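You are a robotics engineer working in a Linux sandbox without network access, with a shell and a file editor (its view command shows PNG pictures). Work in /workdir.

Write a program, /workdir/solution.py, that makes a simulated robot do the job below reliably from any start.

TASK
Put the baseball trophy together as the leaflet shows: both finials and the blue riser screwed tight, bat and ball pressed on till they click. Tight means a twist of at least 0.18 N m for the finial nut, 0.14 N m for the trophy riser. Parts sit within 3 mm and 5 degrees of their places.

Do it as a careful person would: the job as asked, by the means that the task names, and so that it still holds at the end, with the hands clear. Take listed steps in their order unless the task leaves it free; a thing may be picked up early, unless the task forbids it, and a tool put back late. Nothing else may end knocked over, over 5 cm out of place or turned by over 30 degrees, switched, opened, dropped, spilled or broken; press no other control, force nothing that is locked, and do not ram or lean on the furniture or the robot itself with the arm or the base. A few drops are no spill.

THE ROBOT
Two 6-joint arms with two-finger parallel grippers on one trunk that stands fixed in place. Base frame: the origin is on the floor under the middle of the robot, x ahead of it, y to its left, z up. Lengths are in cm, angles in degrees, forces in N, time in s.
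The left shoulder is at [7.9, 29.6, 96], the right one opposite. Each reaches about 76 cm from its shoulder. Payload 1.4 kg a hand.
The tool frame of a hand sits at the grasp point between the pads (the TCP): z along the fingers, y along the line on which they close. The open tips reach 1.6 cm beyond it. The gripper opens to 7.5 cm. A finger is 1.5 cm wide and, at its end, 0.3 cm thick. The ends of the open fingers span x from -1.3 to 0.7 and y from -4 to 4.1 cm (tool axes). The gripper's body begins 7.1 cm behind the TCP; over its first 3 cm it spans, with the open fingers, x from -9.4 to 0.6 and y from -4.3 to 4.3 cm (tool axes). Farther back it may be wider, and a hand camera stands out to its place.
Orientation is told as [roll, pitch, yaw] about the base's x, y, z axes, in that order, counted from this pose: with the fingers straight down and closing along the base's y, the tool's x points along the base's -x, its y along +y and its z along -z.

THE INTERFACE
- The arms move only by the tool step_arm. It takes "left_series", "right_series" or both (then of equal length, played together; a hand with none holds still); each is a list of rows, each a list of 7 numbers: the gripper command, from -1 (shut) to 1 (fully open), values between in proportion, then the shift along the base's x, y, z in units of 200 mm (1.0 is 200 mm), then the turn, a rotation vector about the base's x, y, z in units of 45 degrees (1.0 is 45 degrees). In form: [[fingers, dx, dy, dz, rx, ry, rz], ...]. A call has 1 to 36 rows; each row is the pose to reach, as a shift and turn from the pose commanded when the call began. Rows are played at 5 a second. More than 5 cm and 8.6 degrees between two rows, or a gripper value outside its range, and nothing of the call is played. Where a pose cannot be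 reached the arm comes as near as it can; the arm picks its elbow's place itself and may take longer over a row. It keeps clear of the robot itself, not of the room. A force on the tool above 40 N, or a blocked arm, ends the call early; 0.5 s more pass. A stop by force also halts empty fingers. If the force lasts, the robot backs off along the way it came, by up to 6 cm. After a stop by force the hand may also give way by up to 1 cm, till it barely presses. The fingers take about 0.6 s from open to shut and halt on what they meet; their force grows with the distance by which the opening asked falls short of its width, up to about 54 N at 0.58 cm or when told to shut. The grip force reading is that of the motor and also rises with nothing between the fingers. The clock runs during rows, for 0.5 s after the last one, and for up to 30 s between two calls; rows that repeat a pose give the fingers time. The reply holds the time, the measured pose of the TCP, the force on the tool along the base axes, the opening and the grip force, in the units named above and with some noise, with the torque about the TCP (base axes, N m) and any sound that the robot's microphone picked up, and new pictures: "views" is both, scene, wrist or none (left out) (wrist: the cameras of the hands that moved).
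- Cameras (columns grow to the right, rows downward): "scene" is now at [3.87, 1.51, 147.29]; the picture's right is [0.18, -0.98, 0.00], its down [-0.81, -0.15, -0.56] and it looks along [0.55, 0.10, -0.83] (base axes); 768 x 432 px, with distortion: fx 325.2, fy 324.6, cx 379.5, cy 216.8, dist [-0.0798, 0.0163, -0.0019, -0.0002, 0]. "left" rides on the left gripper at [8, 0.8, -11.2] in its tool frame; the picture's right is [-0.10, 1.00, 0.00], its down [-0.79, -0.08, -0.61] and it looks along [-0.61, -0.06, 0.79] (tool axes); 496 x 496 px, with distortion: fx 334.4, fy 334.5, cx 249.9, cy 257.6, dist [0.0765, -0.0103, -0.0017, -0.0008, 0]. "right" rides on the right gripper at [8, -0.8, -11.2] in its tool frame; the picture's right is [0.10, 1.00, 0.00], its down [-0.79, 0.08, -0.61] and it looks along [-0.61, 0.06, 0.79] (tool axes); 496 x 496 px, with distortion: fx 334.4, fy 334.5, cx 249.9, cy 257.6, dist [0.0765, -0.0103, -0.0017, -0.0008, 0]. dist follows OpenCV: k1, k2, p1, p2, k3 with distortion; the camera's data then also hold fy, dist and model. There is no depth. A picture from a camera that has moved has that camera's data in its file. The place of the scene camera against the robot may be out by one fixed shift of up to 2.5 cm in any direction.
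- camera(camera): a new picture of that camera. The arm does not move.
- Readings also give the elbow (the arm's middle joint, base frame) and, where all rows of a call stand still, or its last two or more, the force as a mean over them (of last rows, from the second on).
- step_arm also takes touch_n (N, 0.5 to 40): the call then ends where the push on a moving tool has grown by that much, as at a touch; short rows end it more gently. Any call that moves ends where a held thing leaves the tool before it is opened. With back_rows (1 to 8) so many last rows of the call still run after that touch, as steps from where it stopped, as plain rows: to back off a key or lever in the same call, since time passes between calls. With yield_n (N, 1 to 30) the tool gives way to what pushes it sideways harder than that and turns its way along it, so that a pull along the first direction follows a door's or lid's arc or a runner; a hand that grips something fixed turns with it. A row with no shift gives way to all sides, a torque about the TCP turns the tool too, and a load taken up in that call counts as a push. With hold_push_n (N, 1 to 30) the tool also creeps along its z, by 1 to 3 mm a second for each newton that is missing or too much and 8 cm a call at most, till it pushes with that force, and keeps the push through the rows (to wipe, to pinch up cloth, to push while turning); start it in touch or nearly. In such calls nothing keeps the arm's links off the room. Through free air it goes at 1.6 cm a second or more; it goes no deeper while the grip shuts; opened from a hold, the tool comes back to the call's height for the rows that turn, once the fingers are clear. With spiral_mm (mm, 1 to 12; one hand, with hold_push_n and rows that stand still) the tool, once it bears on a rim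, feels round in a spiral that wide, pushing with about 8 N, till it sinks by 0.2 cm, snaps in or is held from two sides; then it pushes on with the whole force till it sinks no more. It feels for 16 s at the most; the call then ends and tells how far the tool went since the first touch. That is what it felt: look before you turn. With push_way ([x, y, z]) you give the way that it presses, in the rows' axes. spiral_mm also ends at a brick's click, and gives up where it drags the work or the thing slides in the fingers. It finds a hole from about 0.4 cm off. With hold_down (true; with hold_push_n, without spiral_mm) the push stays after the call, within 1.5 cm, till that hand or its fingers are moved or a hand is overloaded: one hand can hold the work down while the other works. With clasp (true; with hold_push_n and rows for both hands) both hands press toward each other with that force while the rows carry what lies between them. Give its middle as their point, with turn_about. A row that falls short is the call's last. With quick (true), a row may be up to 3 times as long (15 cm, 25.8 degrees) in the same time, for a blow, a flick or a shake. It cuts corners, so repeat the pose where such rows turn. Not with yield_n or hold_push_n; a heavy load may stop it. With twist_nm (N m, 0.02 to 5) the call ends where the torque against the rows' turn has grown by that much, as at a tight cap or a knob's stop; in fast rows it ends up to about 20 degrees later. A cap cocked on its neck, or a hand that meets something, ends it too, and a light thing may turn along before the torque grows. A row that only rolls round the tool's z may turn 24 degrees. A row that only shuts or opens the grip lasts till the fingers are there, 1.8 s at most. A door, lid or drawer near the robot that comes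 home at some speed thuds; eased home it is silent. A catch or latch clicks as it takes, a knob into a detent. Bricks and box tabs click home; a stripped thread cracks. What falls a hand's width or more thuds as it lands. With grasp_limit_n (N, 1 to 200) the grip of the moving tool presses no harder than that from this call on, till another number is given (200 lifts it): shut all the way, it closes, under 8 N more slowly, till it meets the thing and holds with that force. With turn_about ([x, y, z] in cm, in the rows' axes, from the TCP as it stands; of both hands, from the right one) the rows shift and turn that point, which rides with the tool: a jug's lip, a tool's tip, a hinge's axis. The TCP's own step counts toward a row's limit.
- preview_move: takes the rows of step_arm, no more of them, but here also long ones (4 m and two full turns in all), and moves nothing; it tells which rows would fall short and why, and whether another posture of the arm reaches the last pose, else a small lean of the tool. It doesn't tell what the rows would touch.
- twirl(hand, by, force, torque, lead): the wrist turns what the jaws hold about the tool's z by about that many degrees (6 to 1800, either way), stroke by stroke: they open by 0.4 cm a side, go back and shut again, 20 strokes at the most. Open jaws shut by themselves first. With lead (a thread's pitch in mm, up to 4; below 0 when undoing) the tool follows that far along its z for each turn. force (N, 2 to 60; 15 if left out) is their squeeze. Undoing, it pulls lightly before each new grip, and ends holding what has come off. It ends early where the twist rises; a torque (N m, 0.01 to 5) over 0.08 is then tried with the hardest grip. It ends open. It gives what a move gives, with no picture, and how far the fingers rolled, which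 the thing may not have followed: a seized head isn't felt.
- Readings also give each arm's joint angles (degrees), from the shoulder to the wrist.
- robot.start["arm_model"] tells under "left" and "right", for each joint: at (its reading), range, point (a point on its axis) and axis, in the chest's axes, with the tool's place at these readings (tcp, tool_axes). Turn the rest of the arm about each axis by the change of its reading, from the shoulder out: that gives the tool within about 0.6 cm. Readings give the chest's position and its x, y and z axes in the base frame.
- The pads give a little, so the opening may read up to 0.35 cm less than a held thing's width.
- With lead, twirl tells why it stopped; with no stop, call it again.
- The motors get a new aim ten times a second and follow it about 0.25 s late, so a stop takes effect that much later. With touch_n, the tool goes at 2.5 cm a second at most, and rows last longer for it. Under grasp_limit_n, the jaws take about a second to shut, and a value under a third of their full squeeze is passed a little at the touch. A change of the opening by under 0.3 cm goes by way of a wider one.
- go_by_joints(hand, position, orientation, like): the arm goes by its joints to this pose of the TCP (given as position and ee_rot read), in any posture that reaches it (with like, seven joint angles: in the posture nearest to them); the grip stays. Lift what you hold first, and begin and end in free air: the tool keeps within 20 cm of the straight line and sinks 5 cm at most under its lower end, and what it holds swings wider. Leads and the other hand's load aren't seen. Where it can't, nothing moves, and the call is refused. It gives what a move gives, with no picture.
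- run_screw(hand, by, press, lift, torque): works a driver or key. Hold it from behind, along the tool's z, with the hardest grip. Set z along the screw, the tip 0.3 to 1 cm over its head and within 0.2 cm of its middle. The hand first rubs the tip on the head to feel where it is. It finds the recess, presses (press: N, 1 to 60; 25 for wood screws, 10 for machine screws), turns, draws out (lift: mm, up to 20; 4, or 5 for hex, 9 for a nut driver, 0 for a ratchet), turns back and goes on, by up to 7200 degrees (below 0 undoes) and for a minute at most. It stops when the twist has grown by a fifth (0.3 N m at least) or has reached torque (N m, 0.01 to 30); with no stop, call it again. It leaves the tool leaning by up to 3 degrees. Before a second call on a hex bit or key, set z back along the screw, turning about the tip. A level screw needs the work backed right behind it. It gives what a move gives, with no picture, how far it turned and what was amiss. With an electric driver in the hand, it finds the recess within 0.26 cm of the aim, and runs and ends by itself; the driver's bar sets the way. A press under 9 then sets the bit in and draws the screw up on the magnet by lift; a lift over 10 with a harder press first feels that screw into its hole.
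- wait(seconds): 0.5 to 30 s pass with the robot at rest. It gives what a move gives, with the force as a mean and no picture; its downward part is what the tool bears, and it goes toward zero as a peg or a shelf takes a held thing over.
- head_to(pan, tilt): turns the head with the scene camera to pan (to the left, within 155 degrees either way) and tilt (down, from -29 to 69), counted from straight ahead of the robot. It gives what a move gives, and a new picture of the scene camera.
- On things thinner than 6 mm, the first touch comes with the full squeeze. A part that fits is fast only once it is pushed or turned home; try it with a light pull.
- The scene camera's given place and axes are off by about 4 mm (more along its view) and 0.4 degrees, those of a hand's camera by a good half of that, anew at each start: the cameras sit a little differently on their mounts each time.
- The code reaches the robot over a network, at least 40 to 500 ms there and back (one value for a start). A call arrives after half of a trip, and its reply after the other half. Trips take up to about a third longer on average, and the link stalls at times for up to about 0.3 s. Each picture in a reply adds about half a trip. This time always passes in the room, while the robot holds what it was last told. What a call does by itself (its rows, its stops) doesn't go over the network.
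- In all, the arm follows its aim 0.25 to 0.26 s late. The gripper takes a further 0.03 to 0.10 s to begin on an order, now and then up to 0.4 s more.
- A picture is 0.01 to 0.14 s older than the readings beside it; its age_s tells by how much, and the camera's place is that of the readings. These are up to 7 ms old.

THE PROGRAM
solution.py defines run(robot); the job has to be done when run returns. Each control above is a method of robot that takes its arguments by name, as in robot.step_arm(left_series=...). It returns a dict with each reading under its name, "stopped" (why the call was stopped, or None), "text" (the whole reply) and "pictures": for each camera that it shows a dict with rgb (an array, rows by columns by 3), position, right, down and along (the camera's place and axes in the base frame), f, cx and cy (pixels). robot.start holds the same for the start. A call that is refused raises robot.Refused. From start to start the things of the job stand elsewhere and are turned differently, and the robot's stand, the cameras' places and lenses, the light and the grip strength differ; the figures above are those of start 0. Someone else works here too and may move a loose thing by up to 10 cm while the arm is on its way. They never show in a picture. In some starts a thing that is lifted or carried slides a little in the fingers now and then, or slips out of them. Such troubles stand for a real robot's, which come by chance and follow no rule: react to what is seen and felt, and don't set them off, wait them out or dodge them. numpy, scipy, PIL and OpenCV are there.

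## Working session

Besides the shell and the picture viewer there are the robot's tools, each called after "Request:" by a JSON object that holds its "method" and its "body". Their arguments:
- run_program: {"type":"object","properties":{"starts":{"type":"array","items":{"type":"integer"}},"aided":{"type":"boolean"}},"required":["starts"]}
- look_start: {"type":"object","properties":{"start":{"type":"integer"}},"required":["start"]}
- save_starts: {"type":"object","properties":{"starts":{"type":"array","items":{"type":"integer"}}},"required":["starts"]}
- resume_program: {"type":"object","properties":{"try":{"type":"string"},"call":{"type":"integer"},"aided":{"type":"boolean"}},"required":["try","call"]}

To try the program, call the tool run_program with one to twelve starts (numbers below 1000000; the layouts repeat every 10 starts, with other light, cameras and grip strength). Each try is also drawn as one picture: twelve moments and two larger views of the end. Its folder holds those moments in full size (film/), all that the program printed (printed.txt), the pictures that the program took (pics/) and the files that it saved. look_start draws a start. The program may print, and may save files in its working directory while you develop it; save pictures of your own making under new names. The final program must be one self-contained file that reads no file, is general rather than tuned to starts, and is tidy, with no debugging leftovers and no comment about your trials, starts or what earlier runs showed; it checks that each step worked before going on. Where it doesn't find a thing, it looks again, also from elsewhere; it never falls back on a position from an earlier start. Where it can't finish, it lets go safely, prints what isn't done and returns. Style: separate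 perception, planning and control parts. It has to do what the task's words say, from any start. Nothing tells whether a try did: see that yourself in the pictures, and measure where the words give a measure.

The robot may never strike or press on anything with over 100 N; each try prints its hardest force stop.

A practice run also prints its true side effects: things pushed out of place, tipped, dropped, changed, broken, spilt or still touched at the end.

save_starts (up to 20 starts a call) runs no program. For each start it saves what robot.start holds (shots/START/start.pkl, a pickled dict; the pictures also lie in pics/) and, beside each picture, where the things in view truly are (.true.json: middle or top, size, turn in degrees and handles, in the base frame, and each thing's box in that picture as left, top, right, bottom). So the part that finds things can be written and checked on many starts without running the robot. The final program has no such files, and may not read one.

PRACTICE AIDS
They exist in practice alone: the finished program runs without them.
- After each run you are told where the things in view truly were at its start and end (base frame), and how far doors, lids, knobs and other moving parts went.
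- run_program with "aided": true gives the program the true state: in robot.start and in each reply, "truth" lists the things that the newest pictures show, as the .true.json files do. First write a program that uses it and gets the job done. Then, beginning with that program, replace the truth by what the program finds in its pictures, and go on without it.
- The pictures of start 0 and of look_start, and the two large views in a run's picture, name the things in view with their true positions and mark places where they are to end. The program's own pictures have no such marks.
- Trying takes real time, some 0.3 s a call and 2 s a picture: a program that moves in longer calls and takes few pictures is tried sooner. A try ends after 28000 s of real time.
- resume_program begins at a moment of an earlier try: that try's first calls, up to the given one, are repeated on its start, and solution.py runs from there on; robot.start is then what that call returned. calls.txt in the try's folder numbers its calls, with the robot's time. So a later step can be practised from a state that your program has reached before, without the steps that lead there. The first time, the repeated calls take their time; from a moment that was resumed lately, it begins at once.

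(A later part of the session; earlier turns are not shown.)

```bash
cd /workdir && cat src/b_perception.py
```

```text
# ======================================================================================
# Perception: pictures, and fitting the shapes of the parts to their edges
# ======================================================================================

def ramp(value, low, high):
    return np.clip((value - low) / (high - low), 0, 1)


def disc(radius):
    return cv2.getStructuringElement(cv2.MORPH_ELLIPSE, (2 * int(radius) + 1,) * 2)


def sample(image, pixels):
    """Bilinear samples of an image at pixels (rows of an array, columns, x and y)."""
    pixels = pixels.astype(np.float32)
    return cv2.remap(image, pixels[..., 0], pixels[..., 1], cv2.INTER_LINEAR, borderMode=cv2.BORDER_REPLICATE)


class View:
    """A picture with its camera. tool and opening are those of the hand that carries it."""

    def __init__(self, picture, tool=None, opening=None):
        axes = np.array([picture["right"], picture["down"], picture["along"]], float).T
        self.pose = pose(picture["position"], Rotation.from_matrix(axes).as_matrix())
        self.focal = np.array([picture["f"], picture.get("fy", picture["f"])])
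        self.centre = np.array([picture["cx"], picture["cy"]])
        self.distortion = np.array(picture.get("dist", np.zeros(5)), float)
        self.rgb = np.asarray(picture["rgb"], np.float32)
        self.size = np.array(self.rgb.shape[1::-1])
        self.mount = None if tool is None else inverse(tool) @ self.pose
        self.opening = opening
        self.hand = self._hand_mask()
        self.likeness = self._likeness()

    def tool(self):
        return self.pose @ inverse(self.mount)

    def project(self, points):
        local = (points - self.pose[:3, 3]) @ self.pose[:3, :3]
        flat = np.clip(local[..., :2] / np.maximum(local[..., 2:], 0.2), -1.6, 1.6)
        x, y = flat[..., 0], flat[..., 1]
        k1, k2, p1, p2, k3 = self.distortion
        r2 = np.minimum(x * x + y * y, 2.4)
        gain = 1 + r2 * (k1 + r2 * (k2 + r2 * k3))
        bent = np.stack([x * gain + 2 * p1 * x * y + p2 * (r2 + 2 * x * x),
                         y * gain + p1 * (r2 + 2 * y * y) + 2 * p2 * x * y], -1)
        return bent * self.focal + self.centre

    def rays(self, pixels):
        matrix = np.array([[self.focal[0], 0, self.centre[0]], [0, self.focal[1], self.centre[1]], [0, 0, 1]])
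        flat = cv2.undistortPoints(np.asarray(pixels, float).reshape(-1, 1, 2), matrix, self.distortion)[:, 0]
        return unit(np.c_[flat, np.ones(len(flat))] @ self.pose[:3, :3].T)

    def on_plane(self, pixels, height):
        rays = self.rays(pixels)
        return self.pose[:3, 3] + rays * ((height - self.pose[2, 3]) / np.minimum(rays[:, 2:], -1e-3))

    def shows(self, pixels, border=3):
        return ((pixels > border) & (pixels < self.size - 1 - border)).all(-1)

    def fill(self, mask, points, value=1):
        hull = cv2.convexHull(np.round(self.project(points) * 8).astype(np.int32))
        cv2.fillConvexPoly(mask, hull, value, shift=3)

    def _hand_mask(self):
        """The pixels that the camera's own hand covers."""
        mask = np.zeros(self.rgb.shape[:2], np.uint8)
        if self.mount is not None:
            for corners in (*finger_corners(self.opening), PALM):
                self.fill(mask, apply(self.tool(), corners))
        return mask

    def _likeness(self):
        """For each material, an image that is high where the picture looks like it."""
        soft = cv2.GaussianBlur(self.rgb, (0, 0), 0.7)
        log = np.log(soft + 6)
        warm, yellow = log[..., 0] - log[..., 1], log[..., 1] - log[..., 2]
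        light = np.log(soft.mean(2) + 6)
        plain = (abs(warm - 0.1) < 0.2) & (abs(yellow - 0.1) < 0.25) & (light > np.log(50)) & (self.hand == 0)
        if plain.sum() > 2000:
            warm, yellow = warm - np.median(warm[plain]), yellow - np.median(yellow[plain])
        self.warm, self.yellow, self.light = warm, yellow, light
        return {GOLD: ramp(yellow, 0.2, 0.7) * ramp(yellow - warm, -0.1, 0.25),
                RED: ramp(warm - np.maximum(yellow, 0), 0.3, 0.8),
                BLUE: ramp(-warm - yellow, 0.45, 1.0),
                WHITE: 2.0 * cv2.morphologyEx(light, cv2.MORPH_CLOSE, disc(2)) - 2 * abs(yellow),
                DARK: -1.6 * cv2.morphologyEx(light, cv2.MORPH_OPEN, disc(2)) - 2 * abs(warm + yellow + 0.2)}


class Body:
    """A part with its pose. Its origin is the middle of its underside."""

    def __init__(self, kind, where):
        self.kind, self.pose, self.solids = kind, where, SHAPES[kind]

    @property
    def position(self):
        return self.pose[:3, 3]

    @property
    def axis(self):
        return self.pose[:3, 2]

    def upright(self):
        return self.axis[2] > 0.85

    def corners(self):
        return apply(self.pose, CORNERS[self.kind])

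    def middle(self):
        corners = self.corners()
        return (corners.min(0) + corners.max(0)) / 2

    def edges(self, eye, spacing):
        local = apply(inverse(self.pose), eye)
        samples = joined([s for solid in self.solids for s in solid.edges(local, spacing)])
        samples["point"] = apply(self.pose, samples["point"])
        for key in ("tangent", "outward"):
            samples[key] = unit(samples[key]) @ self.pose[:3, :3].T
        return samples

    def hides(self, eye, points):
        back = inverse(self.pose)
        return np.any([solid.hides(apply(back, eye), apply(back, points)) for solid in self.solids], axis=0)

    def pieces(self):
        return [(apply(self.pose, points), material) for points, material in PIECES[self.kind]]

    def clearance(self, points):
        local = apply(inverse(self.pose), points)
        return np.min([solid.clearance(local) for solid in self.solids], axis=0)


class Hull:
    """A convex piece of a hand that may hide parts from a camera."""

    def __init__(self, corners):
        self.planes = ConvexHull(corners).equations

    def hides(self, eye, points):
        slope = (points - eye) @ self.planes[:, :3].T
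        share = -(self.planes[:, :3] @ eye + self.planes[:, 3]) / np.where(abs(slope) < 1e-9, 1e-9, slope)
        first = np.where(slope < 0, share, 0).max(1)
        last = np.where(slope > 0, share, 1).min(1)
        return np.maximum(first, 0) < np.minimum(last, 0.995)


def hand_hulls(tool, opening):
    return [Hull(apply(tool, corners)) for corners in (*finger_corners(opening), PALM)]


def seen_edges(view, body, screens, pixel_spacing=3.5):
    """The samples of a body's edges that the view shows, with their pixels and normals."""
    eye = view.pose[:3, 3]
    spacing = pixel_spacing * max(np.linalg.norm(body.position + body.pose[:3, 2] * 2 - eye), 8) / view.focal[0]
    samples = body.edges(eye, spacing)
    point = samples["point"]
    pixel = view.project(point)
    samples = chosen(dict(samples, pixel=pixel), view.shows(pixel) & ((point - eye) @ view.pose[:3, 2] > 2))
    probe = samples["point"] + 0.04 * samples["outward"] + 0.05 * unit(eye - samples["point"])
    hidden = np.zeros(len(probe), bool)
    for screen in screens:
        hidden |= screen.hides(eye, probe)
    samples = chosen(samples, ~hidden)
    point, pixel = samples["point"], samples["pixel"]
    along = unit(view.project(point + 0.01 * samples["tangent"]) - pixel)
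    normal = np.c_[along[:, 1], -along[:, 0]]
    outward = ((view.project(point + 0.01 * samples["outward"]) - pixel) * normal).sum(1)
    samples["normal"] = normal * np.where(outward < 0, -1, 1)[:, None]
    return samples


def edge_candidates(view, samples, reach, keep=4):
    """Offsets along the normals where the picture has an edge, and how well each suits its sample."""
    offsets = np.arange(-reach - 3, reach + 3.01, 0.5)
    normal, pixel = samples["normal"], samples["pixel"]
    line = pixel[:, None] + offsets[:, None] * normal[:, None]
    along = np.c_[-normal[:, 1], normal[:, 0]][:, None]
    colours = sum(sample(view.rgb, line + k * along) for k in (-1.2, 0, 1.2)) / 3
    slope = np.linalg.norm(ndimage.gaussian_filter1d(colours, 1.3, axis=1, order=1, mode="nearest"), axis=2) * 2
    level = ndimage.uniform_filter1d(colours.mean(2), 7, axis=1)
    suit = ramp(slope / (level + 25), 0.02, 0.17)
    for material, image in view.likeness.items():
        rows = (samples["material"] == material) & samples["outline"]
        if rows.any():
            likeness = sample(image, line[rows])
            drop = np.roll(likeness, 4, axis=1) - np.roll(likeness, -4, axis=1)
            least = 0.5 if material == WHITE else 0.12
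            suit[rows] *= least + (1 - least) * ramp(drop, 0, 0.5)
    before, after = np.roll(slope, 1, axis=1), np.roll(slope, -1, axis=1)
    suit *= (slope >= before) & (slope > after) & (abs(offsets) <= reach)
    fine = offsets + 0.25 * (before - after) / np.minimum(before - 2 * slope + after, -1e-6)
    best = np.argsort(-suit * np.exp(-0.5 * (offsets / reach) ** 2), axis=1)[:, :keep]
    return np.take_along_axis(np.clip(fine, -reach - 1, reach + 1), best, 1), np.take_along_axis(suit, best, 1)


class Unknown:
    """Poses that move together in a fit, with how far they may lie from where they began."""

    def __init__(self, members, spread, axes=None, origin=None):
        self.members = members
        self.frame = pose(members[0].pose[:3, 3] if origin is None else origin)
        self.begin = self.frame.copy()
        both = np.kron(np.eye(2), np.eye(3) if axes is None else axes)
        self.covariance = both @ np.diag(np.asarray(spread, float) ** 2) @ both.T
        self.stiffness = np.linalg.inv(self.covariance)

    def move(self, step):
        frame = nudged(self.frame, step)
        for member in self.members:
            member.pose = frame @ inverse(self.frame) @ member.pose
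        self.frame = frame


def fit(views, bodies, unknowns, reaches=(12, 7, 4, 2.5, 2), screens=()):
    """Moves the unknowns (cameras and bodies) till the bodies' edges lie on those of the pictures.

    Returns, for each view and body, the share of edge samples that the picture bears out and their number.
    """
    support = {}
    for reach in reaches:
        hulls = [hull for view in views if view.mount is not None for hull in hand_hulls(view.tool(), view.opening)]
        rows, candidates, suits, weights, spans = [], [], [], [], []
        for view, body in itertools.product(views, bodies):
            samples = seen_edges(view, body, [*bodies, *hulls, *screens])
            count = len(samples["pixel"])
            support[view, body] = (0.0, count)
            if count < 4:
                continue
            point = samples["point"]
            pull = np.stack([((view.project(point + 0.01 * axis) - samples["pixel"]) * samples["normal"]).sum(1)
                             for axis in np.eye(3)], 1) * 100
            row = np.zeros((count, 6 * len(unknowns)))
            for k, unknown in enumerate(unknowns):
                sign = (body in unknown.members) - (view in unknown.members)
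                row[:, 6 * k:6 * k + 6] = sign * np.c_[pull, np.radians(np.cross(point - unknown.frame[:3, 3], pull))]
            offsets, suit = edge_candidates(view, samples, reach)
            spans.append((view, body, sum(map(len, rows)), count))
            rows.append(row), candidates.append(offsets), suits.append(suit), weights.append(samples["weight"])
        if not rows:
            break
        rows, candidates, suits, weights = map(np.concatenate, (rows, candidates, suits, weights))
        stiffness = block_diag(*[unknown.stiffness for unknown in unknowns])
        strayed = np.concatenate([difference(unknown.frame, unknown.begin) for unknown in unknowns])
        step = np.zeros(rows.shape[1])
        for width in np.geomspace(reach * 0.6, max(reach * 0.25, 0.6), 6):
            miss = candidates - (rows @ step)[:, None]
            match = suits * np.exp(-0.5 * (miss / width) ** 2)
            share = match / (match.sum(1, keepdims=True) + 0.25)
            weight = weights * share.sum(1) / (width + 0.6) ** 2
            target = (share * candidates).sum(1) / np.maximum(share.sum(1), 1e-9)
            covariance = np.linalg.inv(rows.T @ (rows * weight[:, None]) + stiffness)
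            step = covariance @ (rows.T @ (weight * target) - stiffness @ strayed)
        for k, unknown in enumerate(unknowns):
            own = slice(6 * k, 6 * k + 6)
            unknown.move(step[own])
            unknown.covariance = covariance[own, own]
        borne = ramp((suits * (abs(candidates - (rows @ step)[:, None]) < 1.3)).max(1), 0.05, 0.4)
        for view, body, first, count in spans:
            part = slice(first, first + count)
            support[view, body] = (float(np.average(borne[part], weights=weights[part])), count)
    return support


def outline_shifts(view, bodies, screens, reach, count=3):
    """The likeliest shifts, in pixels, that lay the bodies' outlines on the picture's."""
    samples = joined([seen_edges(view, body, screens, 5.0) for body in bodies])
    steps = np.arange(-reach, reach + 0.1, 2.0)
    shifts = np.stack(np.meshgrid(steps, steps), -1).reshape(-1, 2)
    score = np.zeros(len(shifts))
    for material, image in view.likeness.items():
        rows = (samples["material"] == material) & samples["outline"]
        if rows.any():
            image = cv2.GaussianBlur(image, (0, 0), 1.5)
            pixels, normal = samples["pixel"][rows][:, None] + shifts, samples["normal"][rows][:, None]
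            drop = sample(image, pixels - 3 * normal) - sample(image, pixels + 3 * normal)
            free = sample(view.hand, pixels) == 0
            score += (np.clip(drop, -0.1, 0.6) * free).sum(0)
    score = score.reshape(len(steps), -1)
    peaks = np.flatnonzero(score == ndimage.maximum_filter(score, 5))
    return shifts[peaks[np.argsort(-score.flat[peaks])[:count]]]


def table_shifts(view, body, screens, reach, count=3):
    """The likeliest shifts along the table that lay a body's edges on edges of the picture, whatever their shade."""
    samples, middle = seen_edges(view, body, [body, *screens], 6.0), body.middle()
    steps = np.arange(-reach, reach + 0.1, 3.0)
    pixels = view.project(middle) + np.stack(np.meshgrid(steps, steps), -1).reshape(-1, 2)
    shifts = view.on_plane(pixels, middle[2]) - middle
    if len(samples["point"]) == 0:
        return shifts[:0]
    pixels = view.project(samples["point"][:, None] + shifts)
    slopes = np.stack([sample(ndimage.gaussian_filter(view.light, 2.0, order), pixels) for order in ((0, 1), (1, 0))], -1)
    across = abs((slopes * samples["normal"][:, None]).sum(-1))
    suit = ramp(across, 0.006, 0.03) * (across / (np.linalg.norm(slopes, axis=-1) + 1e-6)) ** 6
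    free = view.shows(pixels) & (sample(cv2.dilate(view.hand, disc(3)), pixels) == 0)
    score = (samples["weight"] @ np.where(free, suit, 0.3)).reshape(len(steps), -1)
    peaks = np.flatnonzero(score == ndimage.maximum_filter(score, 3))
    return shifts[peaks[np.argsort(-score.flat[peaks])[:count]]]
```

```bash
cd /workdir && sed -n 1,300p src/c_survey.py
```

```text
# ======================================================================================
# Perception: finding the table and the parts on it
# ======================================================================================

CELL = 0.5
GRID = np.stack(np.meshgrid(np.arange(12, 104, CELL), np.arange(-84, 84, CELL), [0.0], indexing="ij"), -1)[:, :, 0]
LYING = {"bat": (97, 1.52), "column": (90, 1.7), "finial": (90, 1.22), "riser": (92, 1.76), "ball": (74, 1.35)}


def opened(mask, radius):
    return cv2.morphologyEx(mask.astype(np.uint8), cv2.MORPH_OPEN, disc(radius)) > 0


def on_grid(image, points):
    """The values of a map of the table under some points."""
    cells = np.round((points[..., :2] - GRID[0, 0, :2]) / CELL).astype(int)
    return image[np.clip(cells[..., 0], 0, GRID.shape[0] - 1), np.clip(cells[..., 1], 0, GRID.shape[1] - 1)]


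def within_reach(points):
    """1 in front of the robot, less far out to the sides, and 0 where no hand gets."""
    distance = np.min([arm.distance(points) for arm in KINEMATICS.values()], 0)
    aside = abs(points[..., 1])
    return ((distance < 82) & (points[..., 0] > 20) & (aside < 80)) * (1 - 0.3 * ramp(aside, 52, 70))


def mean_over(image, mask):
    return cv2.filter2D(image, -1, (mask / mask.sum()).astype(np.float32))


def lying_pose(kind, position, yaw):
    tilt, height = LYING[kind]
    return pose(position + UP * height, turn(UP * yaw) @ turn([0, tilt, 0]))


class Survey:
    """What one picture tells of the table: which pixels look like its wood, and where parts lie on it."""

    def __init__(self, view, table):
        self.view, self.table = view, table
        ahead = GRID[::2, ::2].reshape(-1, 3)
        pixels = view.project(ahead[(abs(ahead - [54, 0, 0]) < [18, 33, 1]).all(1)] + UP * table)
        pixels = pixels[view.shows(pixels)].astype(int)
        pixels = pixels[view.hand[pixels[:, 1], pixels[:, 0]] == 0]
        if len(pixels) < 50:
            pixels = np.argwhere(view.hand == 0)[::50, ::-1]
        warm, yellow, light = (cv2.GaussianBlur(image - np.median(image[pixels[:, 1], pixels[:, 0]]), (0, 0), 0.8)
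                               for image in (view.warm, view.yellow, view.light))
        tint = np.hypot(warm, 0.8 * yellow)
        plain = ((tint < 0.1) & (light > -0.45) & (light < 0.35)).astype(np.float32)
        light = light - cv2.blur(light * plain, (81, 81)) / (cv2.blur(plain, (81, 81)) + 0.02)
        clear = (view.hand == 0).astype(np.float32)
        self.wood = clear * (1 - ramp(tint, 0.08, 0.16)) * (1 - ramp(abs(light), 0.2, 0.36))
        self.bright = clear * ramp(light, 0.18, 0.45) * (1 - ramp(tint, 0.2, 0.35))
        self.dark = clear * ramp(-cv2.blur(light, (3, 3)), 0.08, 0.35) * (1 - ramp(tint, 0.3, 0.45))
        self.foreign = np.maximum(ramp(tint + 0.2 * np.minimum(light, 0), 0.14, 0.26) * clear, self.bright)
        self.colours = {m: clear * cv2.morphologyEx(ramp(view.likeness[m], 0.05, 0.6), cv2.MORPH_CLOSE, disc(1))
                        for m in (GOLD, RED, BLUE)}
        glint = ramp(light, 0.2, 0.45) * cv2.dilate(self.colours[GOLD], disc(3)) * ramp(yellow, -0.25, -0.05)
        self.colours[GOLD] = np.maximum(self.colours[GOLD], clear * glint)

    def from_above(self, image, height=0.0):
        pixels = self.view.project(GRID + UP * (self.table + height))
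        return sample(image.astype(np.float32), pixels) * self.view.shows(pixels, 0)

    def covered(self, bodies, margin=0):
        mask = np.zeros(self.wood.shape, np.uint8)
        for body in bodies:
            for points, _ in body.pieces():
                self.view.fill(mask, points)
        return cv2.dilate(mask, disc(margin)) > 0

    def blocks(self, kind, known=(), count=4):
        """Guesses at the base or the slab: a patch of its shade and size with bare table round it."""
        block = SHAPES[kind][0]
        top, gap = block.middle[2] + block.half[2], 0.5 + 1.2 * block.half[2]
        unexplained = ~self.covered(known, 1)
        shade = self.from_above(np.where(unexplained, self.dark if kind == "base" else self.bright, 0.3), top)
        wood = self.from_above(np.where(unexplained, self.wood, 0.6), top)
        steps = np.arange(-28, 29) * CELL
        near = np.stack(np.meshgrid(steps, steps, [0.0], indexing="ij"), -1)[:, :, 0]
        yaws, scores = np.arange(0, 180, 7.5), []
        for yaw in yaws:
            local = near @ turn(UP * yaw)
            beyond = (abs(local) - block.half)[..., :2].max(-1)
            ring = abs(beyond - gap - 0.7) < 0.7
            halves = [mean_over(wood, ring & (side * local[..., 1] > 0)) for side in (1, -1)]
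            scores.append(mean_over(shade, beyond < 0) * (np.minimum(*halves) + np.mean(halves, 0)) / 2)
        best, way, guesses = np.max(scores, 0) * within_reach(GRID), np.argmax(scores, 0), []
        for _ in range(count):
            cell = np.unravel_index(best.argmax(), best.shape)
            guesses.append((float(best[cell]), Body(kind, flat_pose(GRID[cell] + UP * self.table, yaws[way[cell]]))))
            best[np.linalg.norm(GRID - GRID[cell], axis=-1) < 5] = 0
        return [guess for guess in guesses if guess[0] > 0.25]

    def _template(self, body):
        """A picture of the body by materials, and the pixel where it begins."""
        pixels = self.view.project(body.corners())
        corner = np.floor(pixels.min(0)).astype(int) - 4
        labels = np.zeros((np.ceil(pixels.max(0)).astype(int) + 5 - corner)[::-1] * 3, np.uint8)
        eye = self.view.pose[:3, 3]
        for points, material in sorted(body.pieces(), key=lambda piece: -np.linalg.norm(piece[0].mean(0) - eye)):
            outline = cv2.convexHull(np.round((self.view.project(points) - corner) * 3 + 1).astype(np.int32))
            cv2.fillConvexPoly(labels, outline, material + 1)
        return labels[1::3, 1::3], corner

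    def _match(self, body, box, unexplained):
        """Lays the body where it suits the colours round a box best. Returns the area that it explains, and how well."""
        labels, corner = self._template(body)
        size = np.array(labels.shape[::-1])
        low = np.maximum(np.minimum(box[:2] - 8, box[:2] + box[2:] + 8 - size), 0)
        high = np.minimum(np.maximum(box[:2] + box[2:] + 8, box[:2] - 8 + size), self.view.size)
        if (high - low < size).any():
            return 0.0, 0.0, body
        window = np.s_[low[1]:high[1], low[0]:high[0]]

        def total(image, mask):
            return cv2.matchTemplate((image[window] * unexplained[window]).astype(np.float32),
                                     mask.astype(np.float32), cv2.TM_CCORR)

        shape = (labels > 0).astype(np.uint8)
        ring = cv2.dilate(shape, disc(3)) - cv2.dilate(shape, disc(1))
        coloured = (labels > 0) & (labels <= BLUE + 1)
        alike = sum(total(self.colours[m], labels == m + 1) for m in self.colours if (labels == m + 1).any())
        free, foreign = total(np.ones_like(self.wood), coloured), total(self.foreign, ring)
        gain = 1.7 * alike - 0.7 * free - 0.2 * foreign
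        at = np.unravel_index(gain.argmax(), gain.shape)
        quality = alike[at] / max(free[at], 0.6 * coloured.sum()) * (1 - foreign[at] / ring.sum())
        middle = body.middle()
        moved = self.view.on_plane([self.view.project(middle) + low + at[::-1] - corner], middle[2])[0]
        return float(gain[at]), float(quality), Body(body.kind, shifted(body.pose, moved - middle))

    def bears_out(self, body, known):
        """Whether the picture still shows the body within a few pixels of its place."""
        pixels = np.round(self.view.project(body.corners())).astype(int)
        return self._match(body, np.r_[pixels.min(0), np.ptp(pixels, axis=0)], ~self.covered(known, 1))[1] > 0.4

    def small_parts(self, known, lying=()):
        """For each coloured thing in the picture, the parts that it may be and how well they suit. Kinds in lying may lie."""
        unexplained = ~self.covered(known, 1 if self.view.mount is None else 10)
        blobs = (np.max(list(self.colours.values()), 0) > 0.45) & unexplained
        _, _, boxes, centres = cv2.connectedComponentsWithStats(blobs.astype(np.uint8))
        found = []
        for box, centre in zip(boxes[1:], centres[1:]):
            spot = self.view.on_plane([centre], self.table + 2)[0] - UP * 2
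            scale = (self.view.focal[0] / np.linalg.norm(spot - self.view.pose[:3, 3])) ** 2
            if not 1.2 < box[4] / scale < 110 or not within_reach(spot):
                continue
            shapes = [Body(kind, pose(spot)) for kind in LYING]
            shapes += [Body(kind, lying_pose(kind, spot, yaw)) for kind in lying for yaw in range(0, 360, 15)]
            for body in shapes:
                body.pose = shifted(body.pose, self.view.on_plane([centre], body.middle()[2])[0] - body.middle())
            for _ in range(3):
                matches = [self._match(body, box[:4], unexplained) for body in shapes]
                matches = [(gain * (1 if body.upright() else 0.9), quality, body) for gain, quality, body in matches]
                most, _, best = max(matches, key=lambda match: match[0])
                if most < 0.6 * scale:
                    break
                unexplained &= ~self.covered([best], 1)
                found.append([(quality * gain / most * within_reach(spot), body) for gain, quality, body in matches])
        return found


class Ground:
    """Maps of the table that the first of the bodies stands on: how far each cell is from its rim, and from low
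    and tall things that are none of the bodies. Tall things, such as the leaflet, are those that hide much of it."""

    LOW, TALL = 7.0, 30.0

    def __init__(self, survey, bodies):
        ours = survey.from_above(survey.covered(bodies, 2)) > 0.5
        shaded = cv2.dilate(ours.astype(np.uint8), disc(2.5 / CELL)) > 0
        foreign = (survey.from_above(survey.foreign) > 0.5) & ~ours
        slope = survey.from_above(ndimage.gaussian_gradient_magnitude(survey.view.light, 1.0))
        wood = (survey.from_above(survey.wood) > 0.5) & (slope < 0.04)
        wood = opened(wood | shaded & ~foreign, 1.5 / CELL)
        labels, _ = ndimage.label(wood)
        top = (labels == on_grid(labels, bodies[0].position)) & wood
        outline = np.zeros(top.shape, np.uint8)
        if (top & ~shaded).any():
            cv2.fillConvexPoly(outline, cv2.convexHull(cv2.findNonZero((top & ~shaded).astype(np.uint8))), 1)
        top = ~opened(~top, 0.5 / CELL) & (outline > 0)
        self.rim = ndimage.distance_transform_edt(np.pad(top, 1))[1:-1, 1:-1] * CELL
        covered = np.maximum.accumulate(opened(top, 4 / CELL), axis=0) & ~top
        large = opened(covered, 2 / CELL) & (cv2.dilate(opened(covered, 9 / CELL).astype(np.uint8), disc(4 / CELL)) > 0)
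        things = opened(covered & foreign, 0.5 / CELL) | large
        self.low, self.tall = (ndimage.distance_transform_edt(~mask) * CELL for mask in (things, large))
        self.within_tall = ndimage.distance_transform_edt(large) * CELL


class Calibration:
    """A Kalman filter for what the readings don't tell: the joints' offsets, the cameras' seats, the table's height
    and the place of the trophy's base, which every camera measures itself against."""

    OFFSETS = {"left": slice(0, 6), "right": slice(6, 12)}
    SEATS = {"left": slice(12, 18), "right": slice(18, 24), "scene": slice(24, 30)}
    TABLE, BASE = 30, slice(31, 34)

    def __init__(self, table):
        self.state = np.zeros(34)
        self.state[self.TABLE] = table
        arm, seat = [0.8, 0.8, 0.8, 2.5, 2.5, 2.5], [0.15] * 3 + [0.2] * 3
        self.covariance = np.diag(np.r_[arm, arm, seat, seat, [1.3] * 3, [0.4] * 3, 4.0, 5, 5, 20] ** 2)

    def offsets(self, side):
        return self.state[self.OFFSETS[side]]

    def table(self):
        return float(self.state[self.TABLE])

    def base(self, state=None):
        state = self.state if state is None else state
        x, y, yaw = state[self.BASE]
        return flat_pose([x, y, state[self.TABLE]], yaw)

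    def loosen_base(self, shift, yaw, where=None):
        if where is not None:
            self.state[self.BASE] = *where[:2, 3], heading(where[:, 0])
        self.covariance[self.BASE, self.BASE] += np.diag([shift, shift, yaw]) ** 2

    def loosen_arm(self, side):
        """The offsets drift a little with posture and load."""
        self.covariance[self.OFFSETS[side], self.OFFSETS[side]] += np.diag([0.04, 0.08, 0.08, 0.12, 0.12, 0.12]) ** 2

    def _camera(self, source, state):
        name, joints, given = source
        if name == "scene":
            return nudged(given, state[self.SEATS[name]])
        return KINEMATICS[name].forward(joints + state[self.OFFSETS[name]]) @ nudged(given, state[self.SEATS[name]])

    def place(self, view, name, joints=None):
        """Puts a new view's camera where it is believed to be."""
        view.source = (name, joints, view.pose if view.mount is None else view.mount)
        self.replace(view)

    def replace(self, view):
        name, _, given = view.source
        view.pose = self._camera(view.source, self.state)
        if view.mount is not None:
            view.mount = nudged(given, self.state[self.SEATS[name]])

    def learn(self, view, camera):
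        """Takes in a view whose camera, an Unknown, has been fitted to the base. An odd fit means that it has moved."""
        def miss(state):
            believed = self.base() @ inverse(self.base(state)) @ self._camera(view.source, state)
            return difference(camera.frame, believed @ inverse(view.pose) @ camera.frame)

        now = miss(self.state)
        slope = np.array([now - miss(self.state + step) for step in np.eye(len(self.state)) * 0.01]).T * 100
        noise = 6 * camera.covariance + np.diag([0.1] * 3 + [0.2] * 3) ** 2
        spread = slope @ self.covariance @ slope.T + noise
        if now @ np.linalg.solve(spread, now) > 25:
            self.loosen_base(1.0, 4.0)
            spread = slope @ self.covariance @ slope.T + noise
        gain = self.covariance @ slope.T @ np.linalg.inv(spread)
        self.state = self.state + gain @ now
        self.covariance = self.covariance - gain @ spread @ gain.T


def mean_support(support):
    return sum(share * count for share, count in support.values()) / max(1, sum(count for _, count in support.values()))


class Trouble(Exception):
    """A step did not work out; the job takes stock and tries again."""


class World:
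    """What is believed of the table: the trophy as far as it is built, the loose parts and all else."""

    def __init__(self, calibration):
        self.calibration = calibration
        self.base = None
        self.mounted = []
        self.loose = []
        self.seen_close = []
        self.phantoms = []
        self.ground = None
        self.eye = None

    def table(self):
        return self.calibration.table()

    def trophy(self, where=None):
        """The base with what is mounted on it, at its believed place or at another."""
        self.base.pose = self.calibration.base() if where is None else where
        for body, seat in self.mounted:
            body.pose = self.base.pose @ seat
        return [self.base, *[body for body, _ in self.mounted]]

    def note_gap(self, seat, gap):
        """Notes how high the part that was mounted last stands over its seat."""
        body, where = self.mounted[-1]
        self.mounted[-1] = (body, pose(seat + UP * gap, where[:3, :3]))

    def room(self, points, without=(), most=4.0):
        """How far each point is from anything that stands on the table."""
        flat = points.reshape(-1, 3)
```

```bash
cd /workdir && sed -n 301,570p src/c_survey.py
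```

```text
        room = np.full(len(flat), most)
        if self.ground is None:
            return room.reshape(points.shape[:-1])
        for apart, height in ((self.ground.low, Ground.LOW), (self.ground.tall, Ground.TALL)):
            room = np.minimum(room, np.hypot(on_grid(apart, flat), np.maximum(flat[:, 2] - self.table() - height, 0)))
        for body in [*self.trophy(), *self.loose]:
            if body not in without:
                corners = body.corners()
                near = ((flat > corners.min(0) - most) & (flat < corners.max(0) + most)).all(1)
                if near.any():
                    room[near] = np.minimum(room[near], body.clearance(flat[near]))
        return room.reshape(points.shape[:-1])

    # ---- the head's camera, or any other that overlooks the table

    def _best_on_table(self, view, guesses, bodies_at, screens=()):
        """Fits bodies that stand together on the table from several guesses, till one holds: (support, pose)."""
        best = (0.0, None)
        for guess in guesses:
            for turned in (0, 12, -12):
                bodies = bodies_at(guess @ pose(rotation=turn(UP * turned)))
                for reaches in ((6, 4, 2.5), (4, 2.5, 2)):
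                    unknown = Unknown(bodies, [1.5, 1.5, 0.01, 0.01, 0.01, 8])
                    support = mean_support(fit([view], bodies, [unknown], reaches, screens))
                if support > best[0]:
                    best = (support, bodies[0].pose.copy())
                if support > 0.8:
                    break
            if best[0] > 0.72:
                break
        return best if best[0] > 0.55 else (0.0, None)

    def _trophy_guesses(self, survey):
        if self.base is not None:
            believed = self.calibration.base()
            yield believed
            for shift in outline_shifts(survey.view, self.trophy(), self.trophy(), 50):
                middle = believed[:3, 3] + UP * 5
                yield shifted(believed, survey.view.on_plane([survey.view.project(middle) + shift], middle[2])[0] - middle)
            yield from (believed @ flat_pose((0, 0, 0), yaw) for yaw in (30, -30, 60, -60, 90))
        self.base = self.base or Body("base", pose())
        for _, guess in survey.blocks("base"):
            yield guess.pose

    def _find_trophy(self, survey):
        view, first = survey.view, self.ground is None
        _, found = self._best_on_table(view, self._trophy_guesses(survey), self.trophy)
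        if found is None:
            if first:
                self.base = None
                raise Trouble("the trophy's base is not in sight")
            return
        believed = self.calibration.base()
        turned_by = wrapped(heading(found[:, 0]) - heading(believed[:, 0]), 180)
        if first or np.linalg.norm((found - believed)[:2, 3]) > 1.2 or abs(turned_by) > 5:
            self.calibration.loosen_base(3, 10, flat_pose(found[:3, 3], heading(believed[:, 0]) + turned_by))
            camera = Unknown([view], [2, 2, 2, 1, 1, 1])
            fit([view], self.trophy(), [camera], (3, 2, 2))
            self.calibration.learn(view, camera)
            self.calibration.replace(view)

    def _find_slab(self, survey):
        slab, trophy = Body("slab", pose()), self.trophy()

        def guesses():
            yield from (flat_pose([*body.position[:2], survey.table], heading(body.pose[:, 0]))
                        for body in self.loose if body.kind == "slab")
            yield from (guess.pose for _, guess in survey.blocks("slab", trophy))

        def slab_at(where):
            slab.pose = where
            return [slab]

        support, found = self._best_on_table(survey.view, guesses(), slab_at, trophy)
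        return [] if found is None or self._is_phantom(*slab_at(found)) and support < 0.85 else [slab]

    def _is_phantom(self, body):
        """Whether a hand has twice looked for such a part there in vain."""
        return sum(other.kind == body.kind and other.upright() == body.upright()
                   and np.linalg.norm(body.position - other.position) < 2 for other in self.phantoms) > 1

    def _remembered(self, body):
        return any(other.kind == body.kind and other.upright() == body.upright()
                   and np.linalg.norm(body.position - other.position) < 2.5 for other in self.loose)

    def _worth(self, view, readings, known):
        """The best of several readings of one thing as one kind of part: (worth, part). A hand's view is close enough
        to check them by their edges."""
        readings = sorted(readings, key=lambda reading: (not reading[1].upright(), -reading[0]))[:4]
        rated = [(0.0, None)]
        for suit, part in readings:
            if view.mount is not None:
                suit = self._fit_part(view, part, known, 20) - 0.2 if suit > 0.35 else 0.0
            if not self._is_phantom(part):
                rated.append((suit - (0.38 if part.upright() else 0.45) + 0.12 * self._remembered(part), part))
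            if part.upright() and rated[-1][0] > 0:
                break
        return max(rated, key=lambda entry: entry[0])

    def _find_small_parts(self, survey, known, kinds, lying):
        """Shares the kinds out among the coloured things that the known bodies don't explain."""
        if not kinds:
            return []
        view, choices = survey.view, []
        ground = Ground(survey, known) if view.mount is None else self.ground
        for thing in survey.small_parts(known, set(kinds) if lying else ()):
            thing = [(suit, part) for suit, part in thing if on_grid(ground.within_tall, part.middle()) < 3.2]
            best = {kind: self._worth(view, [reading for reading in thing if reading[1].kind == kind], known) for kind in set(kinds)}
            choices.append([best[kind] for kind in kinds])
        worths = np.reshape([[worth for worth, _ in row] for row in choices], (-1, len(kinds)))
        parts = [choices[i][k][1] for i, k in zip(*linear_sum_assignment(worths, maximize=True)) if worths[i, k] > 0]
        if view.mount is not None:
            self.seen_close += parts
        return parts

    def take_in(self, view, wanted):
        """Finds the trophy and the wanted kinds of loose parts. Parts that the view can't show stay where they were."""
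        survey, from_head = Survey(view, self.table()), view.mount is None
        if from_head:
            self._find_trophy(survey)
            survey.table = self.table()
        trophy = self.trophy()
        parts = self._find_slab(survey) if "slab" in wanted else []

        def missing(kinds=LYING):
            return [kind for kind in kinds for _ in range(wanted.count(kind) - sum(part.kind == kind for part in parts))]

        def keep(part):
            if missing([part.kind]) and all(np.linalg.norm(other.middle() - part.middle()) > 2.5 for other in parts):
                parts.append(part)

        for part in self.loose if from_head else ():
            if part in self.seen_close and survey.bears_out(part, trophy + parts):
                keep(part)
        parts += self._find_small_parts(survey, trophy + parts, missing(), lying=not from_head)
        hidden = (survey.covered(trophy + parts, 2) | (view.hand > 0)).astype(np.uint8)
        for part in self.loose:
            pixels = view.project(part.corners())
            if not from_head or np.mean(~view.shows(pixels) | (sample(hidden, pixels[None])[0] > 0)) > 0.15:
                keep(part)
        if from_head:
            parts += self._find_small_parts(survey, trophy + parts, missing(), lying=True)
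            self.ground, self.eye = Ground(survey, trophy + parts), view.pose[:3, 3]
        self.loose = parts

    # ---- a hand's camera, close up

    def measure_grip(self, view, part, grip):
        """The pose of a held part in the tool's frame, as the hand's camera sees it."""
        tool, best = view.tool(), (0.0, grip)
        across, along = tool[:3, 1], (tool @ grip)[:3, 2]
        axes = np.array([np.cross(across, along), across, along]).T
        for slid, tipped in ((0, 0), (0.7, 0), (0, 12), (0, -12), (-0.7, 0), (1.4, 0), (0, 25), (0, -25)):
            about = tool[:3, 3] + tool[:3, 2]
            part.pose = pose(about - along * slid, turn(across * tipped)) @ pose(-about) @ tool @ grip
            unknown = Unknown([part], [0.35, 0.15, 0.35, 2, 5, 4 if part.kind == "slab" else 0.01], axes, about)
            support = fit([view], [part], [unknown])[view, part][0]
            if support > best[0]:
                best = (support, inverse(tool) @ part.pose)
            if support > 0.55:
                break
        if best[0] < 0.35:
            raise Trouble(f"the {part.kind} is not in the hand as it should be")
        return best[1]

    def _with_play(self, on_slab):
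        """The slab and the columns have play on the rods. What the work is done on is the measure for the rest."""
        base, *mounted = self.trophy()
        columns = [Unknown([body], [0.08, 0.08, 0.02, 0.01, 0.01, 0.01]) for body in mounted if body.kind == "column"]
        kinds = ("base", "bat", "finial") if on_slab else ("slab",)
        others = [body for body in (base, *mounted) if body.kind in kinds]
        return columns + ([Unknown(others, [0.08, 0.08, 0.02, 0.01, 0.01, 0.6])] if others else [])

    def sight(self, view, part=None, grip=None, calibrated=True):
        """Fits a hand's camera to the trophy and learns from it. Returns the tool's pose in the base's own frame."""
        trophy, believed = self.trophy(), view.pose.copy()
        carried = [] if part is None else [part]
        middle = self.base.position + UP * 5
        on_slab = any(body.kind in ("riser", "ball") for body in trophy + carried)

        def put(camera_pose):
            view.pose = camera_pose
            if part is not None:
                part.pose = view.tool() @ grip

        def guesses():
            """Where the camera may be, how far from that, and how many pixels off."""
            near, wide = ([0.6, 0.6, 0.35, 0.5, 0.5, 1.5], (7, 4, 2.5, 2)), ([2, 2, 2, 5, 5, 5], (12, 7, 4, 2.5, 2))
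            if calibrated:
                yield believed, *near
                put(believed)
            pixel = view.project(middle)
            shifts = outline_shifts(view, trophy, trophy + carried, 40 if calibrated else 80, 4)
            moved = [shifted(believed, middle - view.on_plane([pixel + shift], middle[2])[0]) for shift in shifts]
            leant = [pose(believed[:3, 3], turn_between(*view.rays([pixel + shift, pixel])) @ believed[:3, :3])
                     for shift in (0, *shifts)]
            swung = [flat_pose(middle, yaw) @ pose(-middle) @ believed for yaw in (4, -4)]
            if calibrated:
                yield from ((guess, [0.8, 0.8, 0.35, 0.6, 0.6, 4], wide[1]) for guess in swung + moved)
            yield from ((guess, *wide) for guess in leant)

        best = (0.0, None, None)
        for guess, spread, reaches in guesses():
            put(guess)
            camera = Unknown([view, *carried], spread, origin=view.tool()[:3, 3])
            support = mean_support(fit([view], trophy, [camera, *self._with_play(on_slab)], reaches, carried + self.loose))
            support -= 0.03 * calibrated * np.linalg.norm(difference(view.pose, believed)[3:5])
            if support > best[0] + 0.02:
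                best = (support, view.pose.copy(), camera)
            if support > 0.75:
                break
        self.trophy()
        if best[0] < 0.45:
            put(believed)
            raise Trouble("the trophy is not where it was")
        put(best[1])
        seen = inverse(self.base.pose) @ view.tool()
        self.calibration.loosen_arm(view.source[0])
        self.calibration.loosen_base(0.03, 0.1)
        self.calibration.learn(view, best[2])
        return seen

    def _fit_part(self, view, part, others, reach):
        """Moves a part along the table to where its edges are borne out best, up to so many pixels. Returns how well."""
        believed, middle = part.pose.copy(), part.middle()
        turns = part.kind == "slab" or not part.upright()
        if part.kind == "slab":
            shifts, enough = [0, *table_shifts(view, part, others, reach + 15, 5)], 0.88
        else:
            pixels = view.project(middle) + outline_shifts(view, [part], [part, *others], reach, 4)
            shifts, enough = [*view.on_plane(pixels, middle[2]) - middle, 0], 0.68
        best = (0.0, believed)
        for shift in shifts:
            part.pose = shifted(believed, shift)
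            unknown = Unknown([part], [1, 1, 0.35, 0.01, 0.01, 8 if turns else 0.01], origin=part.middle())
            support, count = fit([view], [part], [unknown], screens=others)[view, part]
            support *= min(1, count / 25)
            if support > best[0] + 0.01:
                best = (support, part.pose.copy())
            if support > enough:
                break
        part.pose = best[1]
        return best[0]

    def locate(self, view, part):
        """Moves a loose part to where a hand's camera sees it. If it isn't near, the rest of the view is searched."""
        others, believed = [body for body in [*self.trophy(), *self.loose] if body is not part], part.pose.copy()
        if self._fit_part(view, part, others, 45) < (0.65 if part.kind == "slab" else 0.5):
            part.pose = believed
            self.phantoms.append(part)
            self.loose = [other for other in self.loose if other is not part]
            if part.kind in LYING:
                self.loose += self._find_small_parts(Survey(view, self.table()), others, [part.kind], lying=True)
            raise Trouble(f"the {part.kind} is not where it was seen")

    def gap_under(self, view, part, seat):
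        """How high a mounted part stands over a seat, by a view that sight has placed. None if it isn't there."""
        trophy = self.trophy(self.base.pose)
        believed = part.pose.copy()
        others, best = [body for body in trophy if body is not part], (0.0, None)
        for gap in (0.0, 0.6):
            part.pose = pose(apply(self.base.pose, seat) + UP * gap, believed[:3, :3])
            unknown = Unknown([part], [0.12, 0.12, 0.6, 1, 1, 0.01])
            support = fit([view], [part], [unknown], (7, 4, 2.5, 2), others)[view, part][0]
            best = max(best, (support, float(part.position[2] - self.base.position[2] - seat[2])), key=lambda entry: entry[0])
        part.pose = believed
        return best[1] if best[0] > 0.35 else None
```

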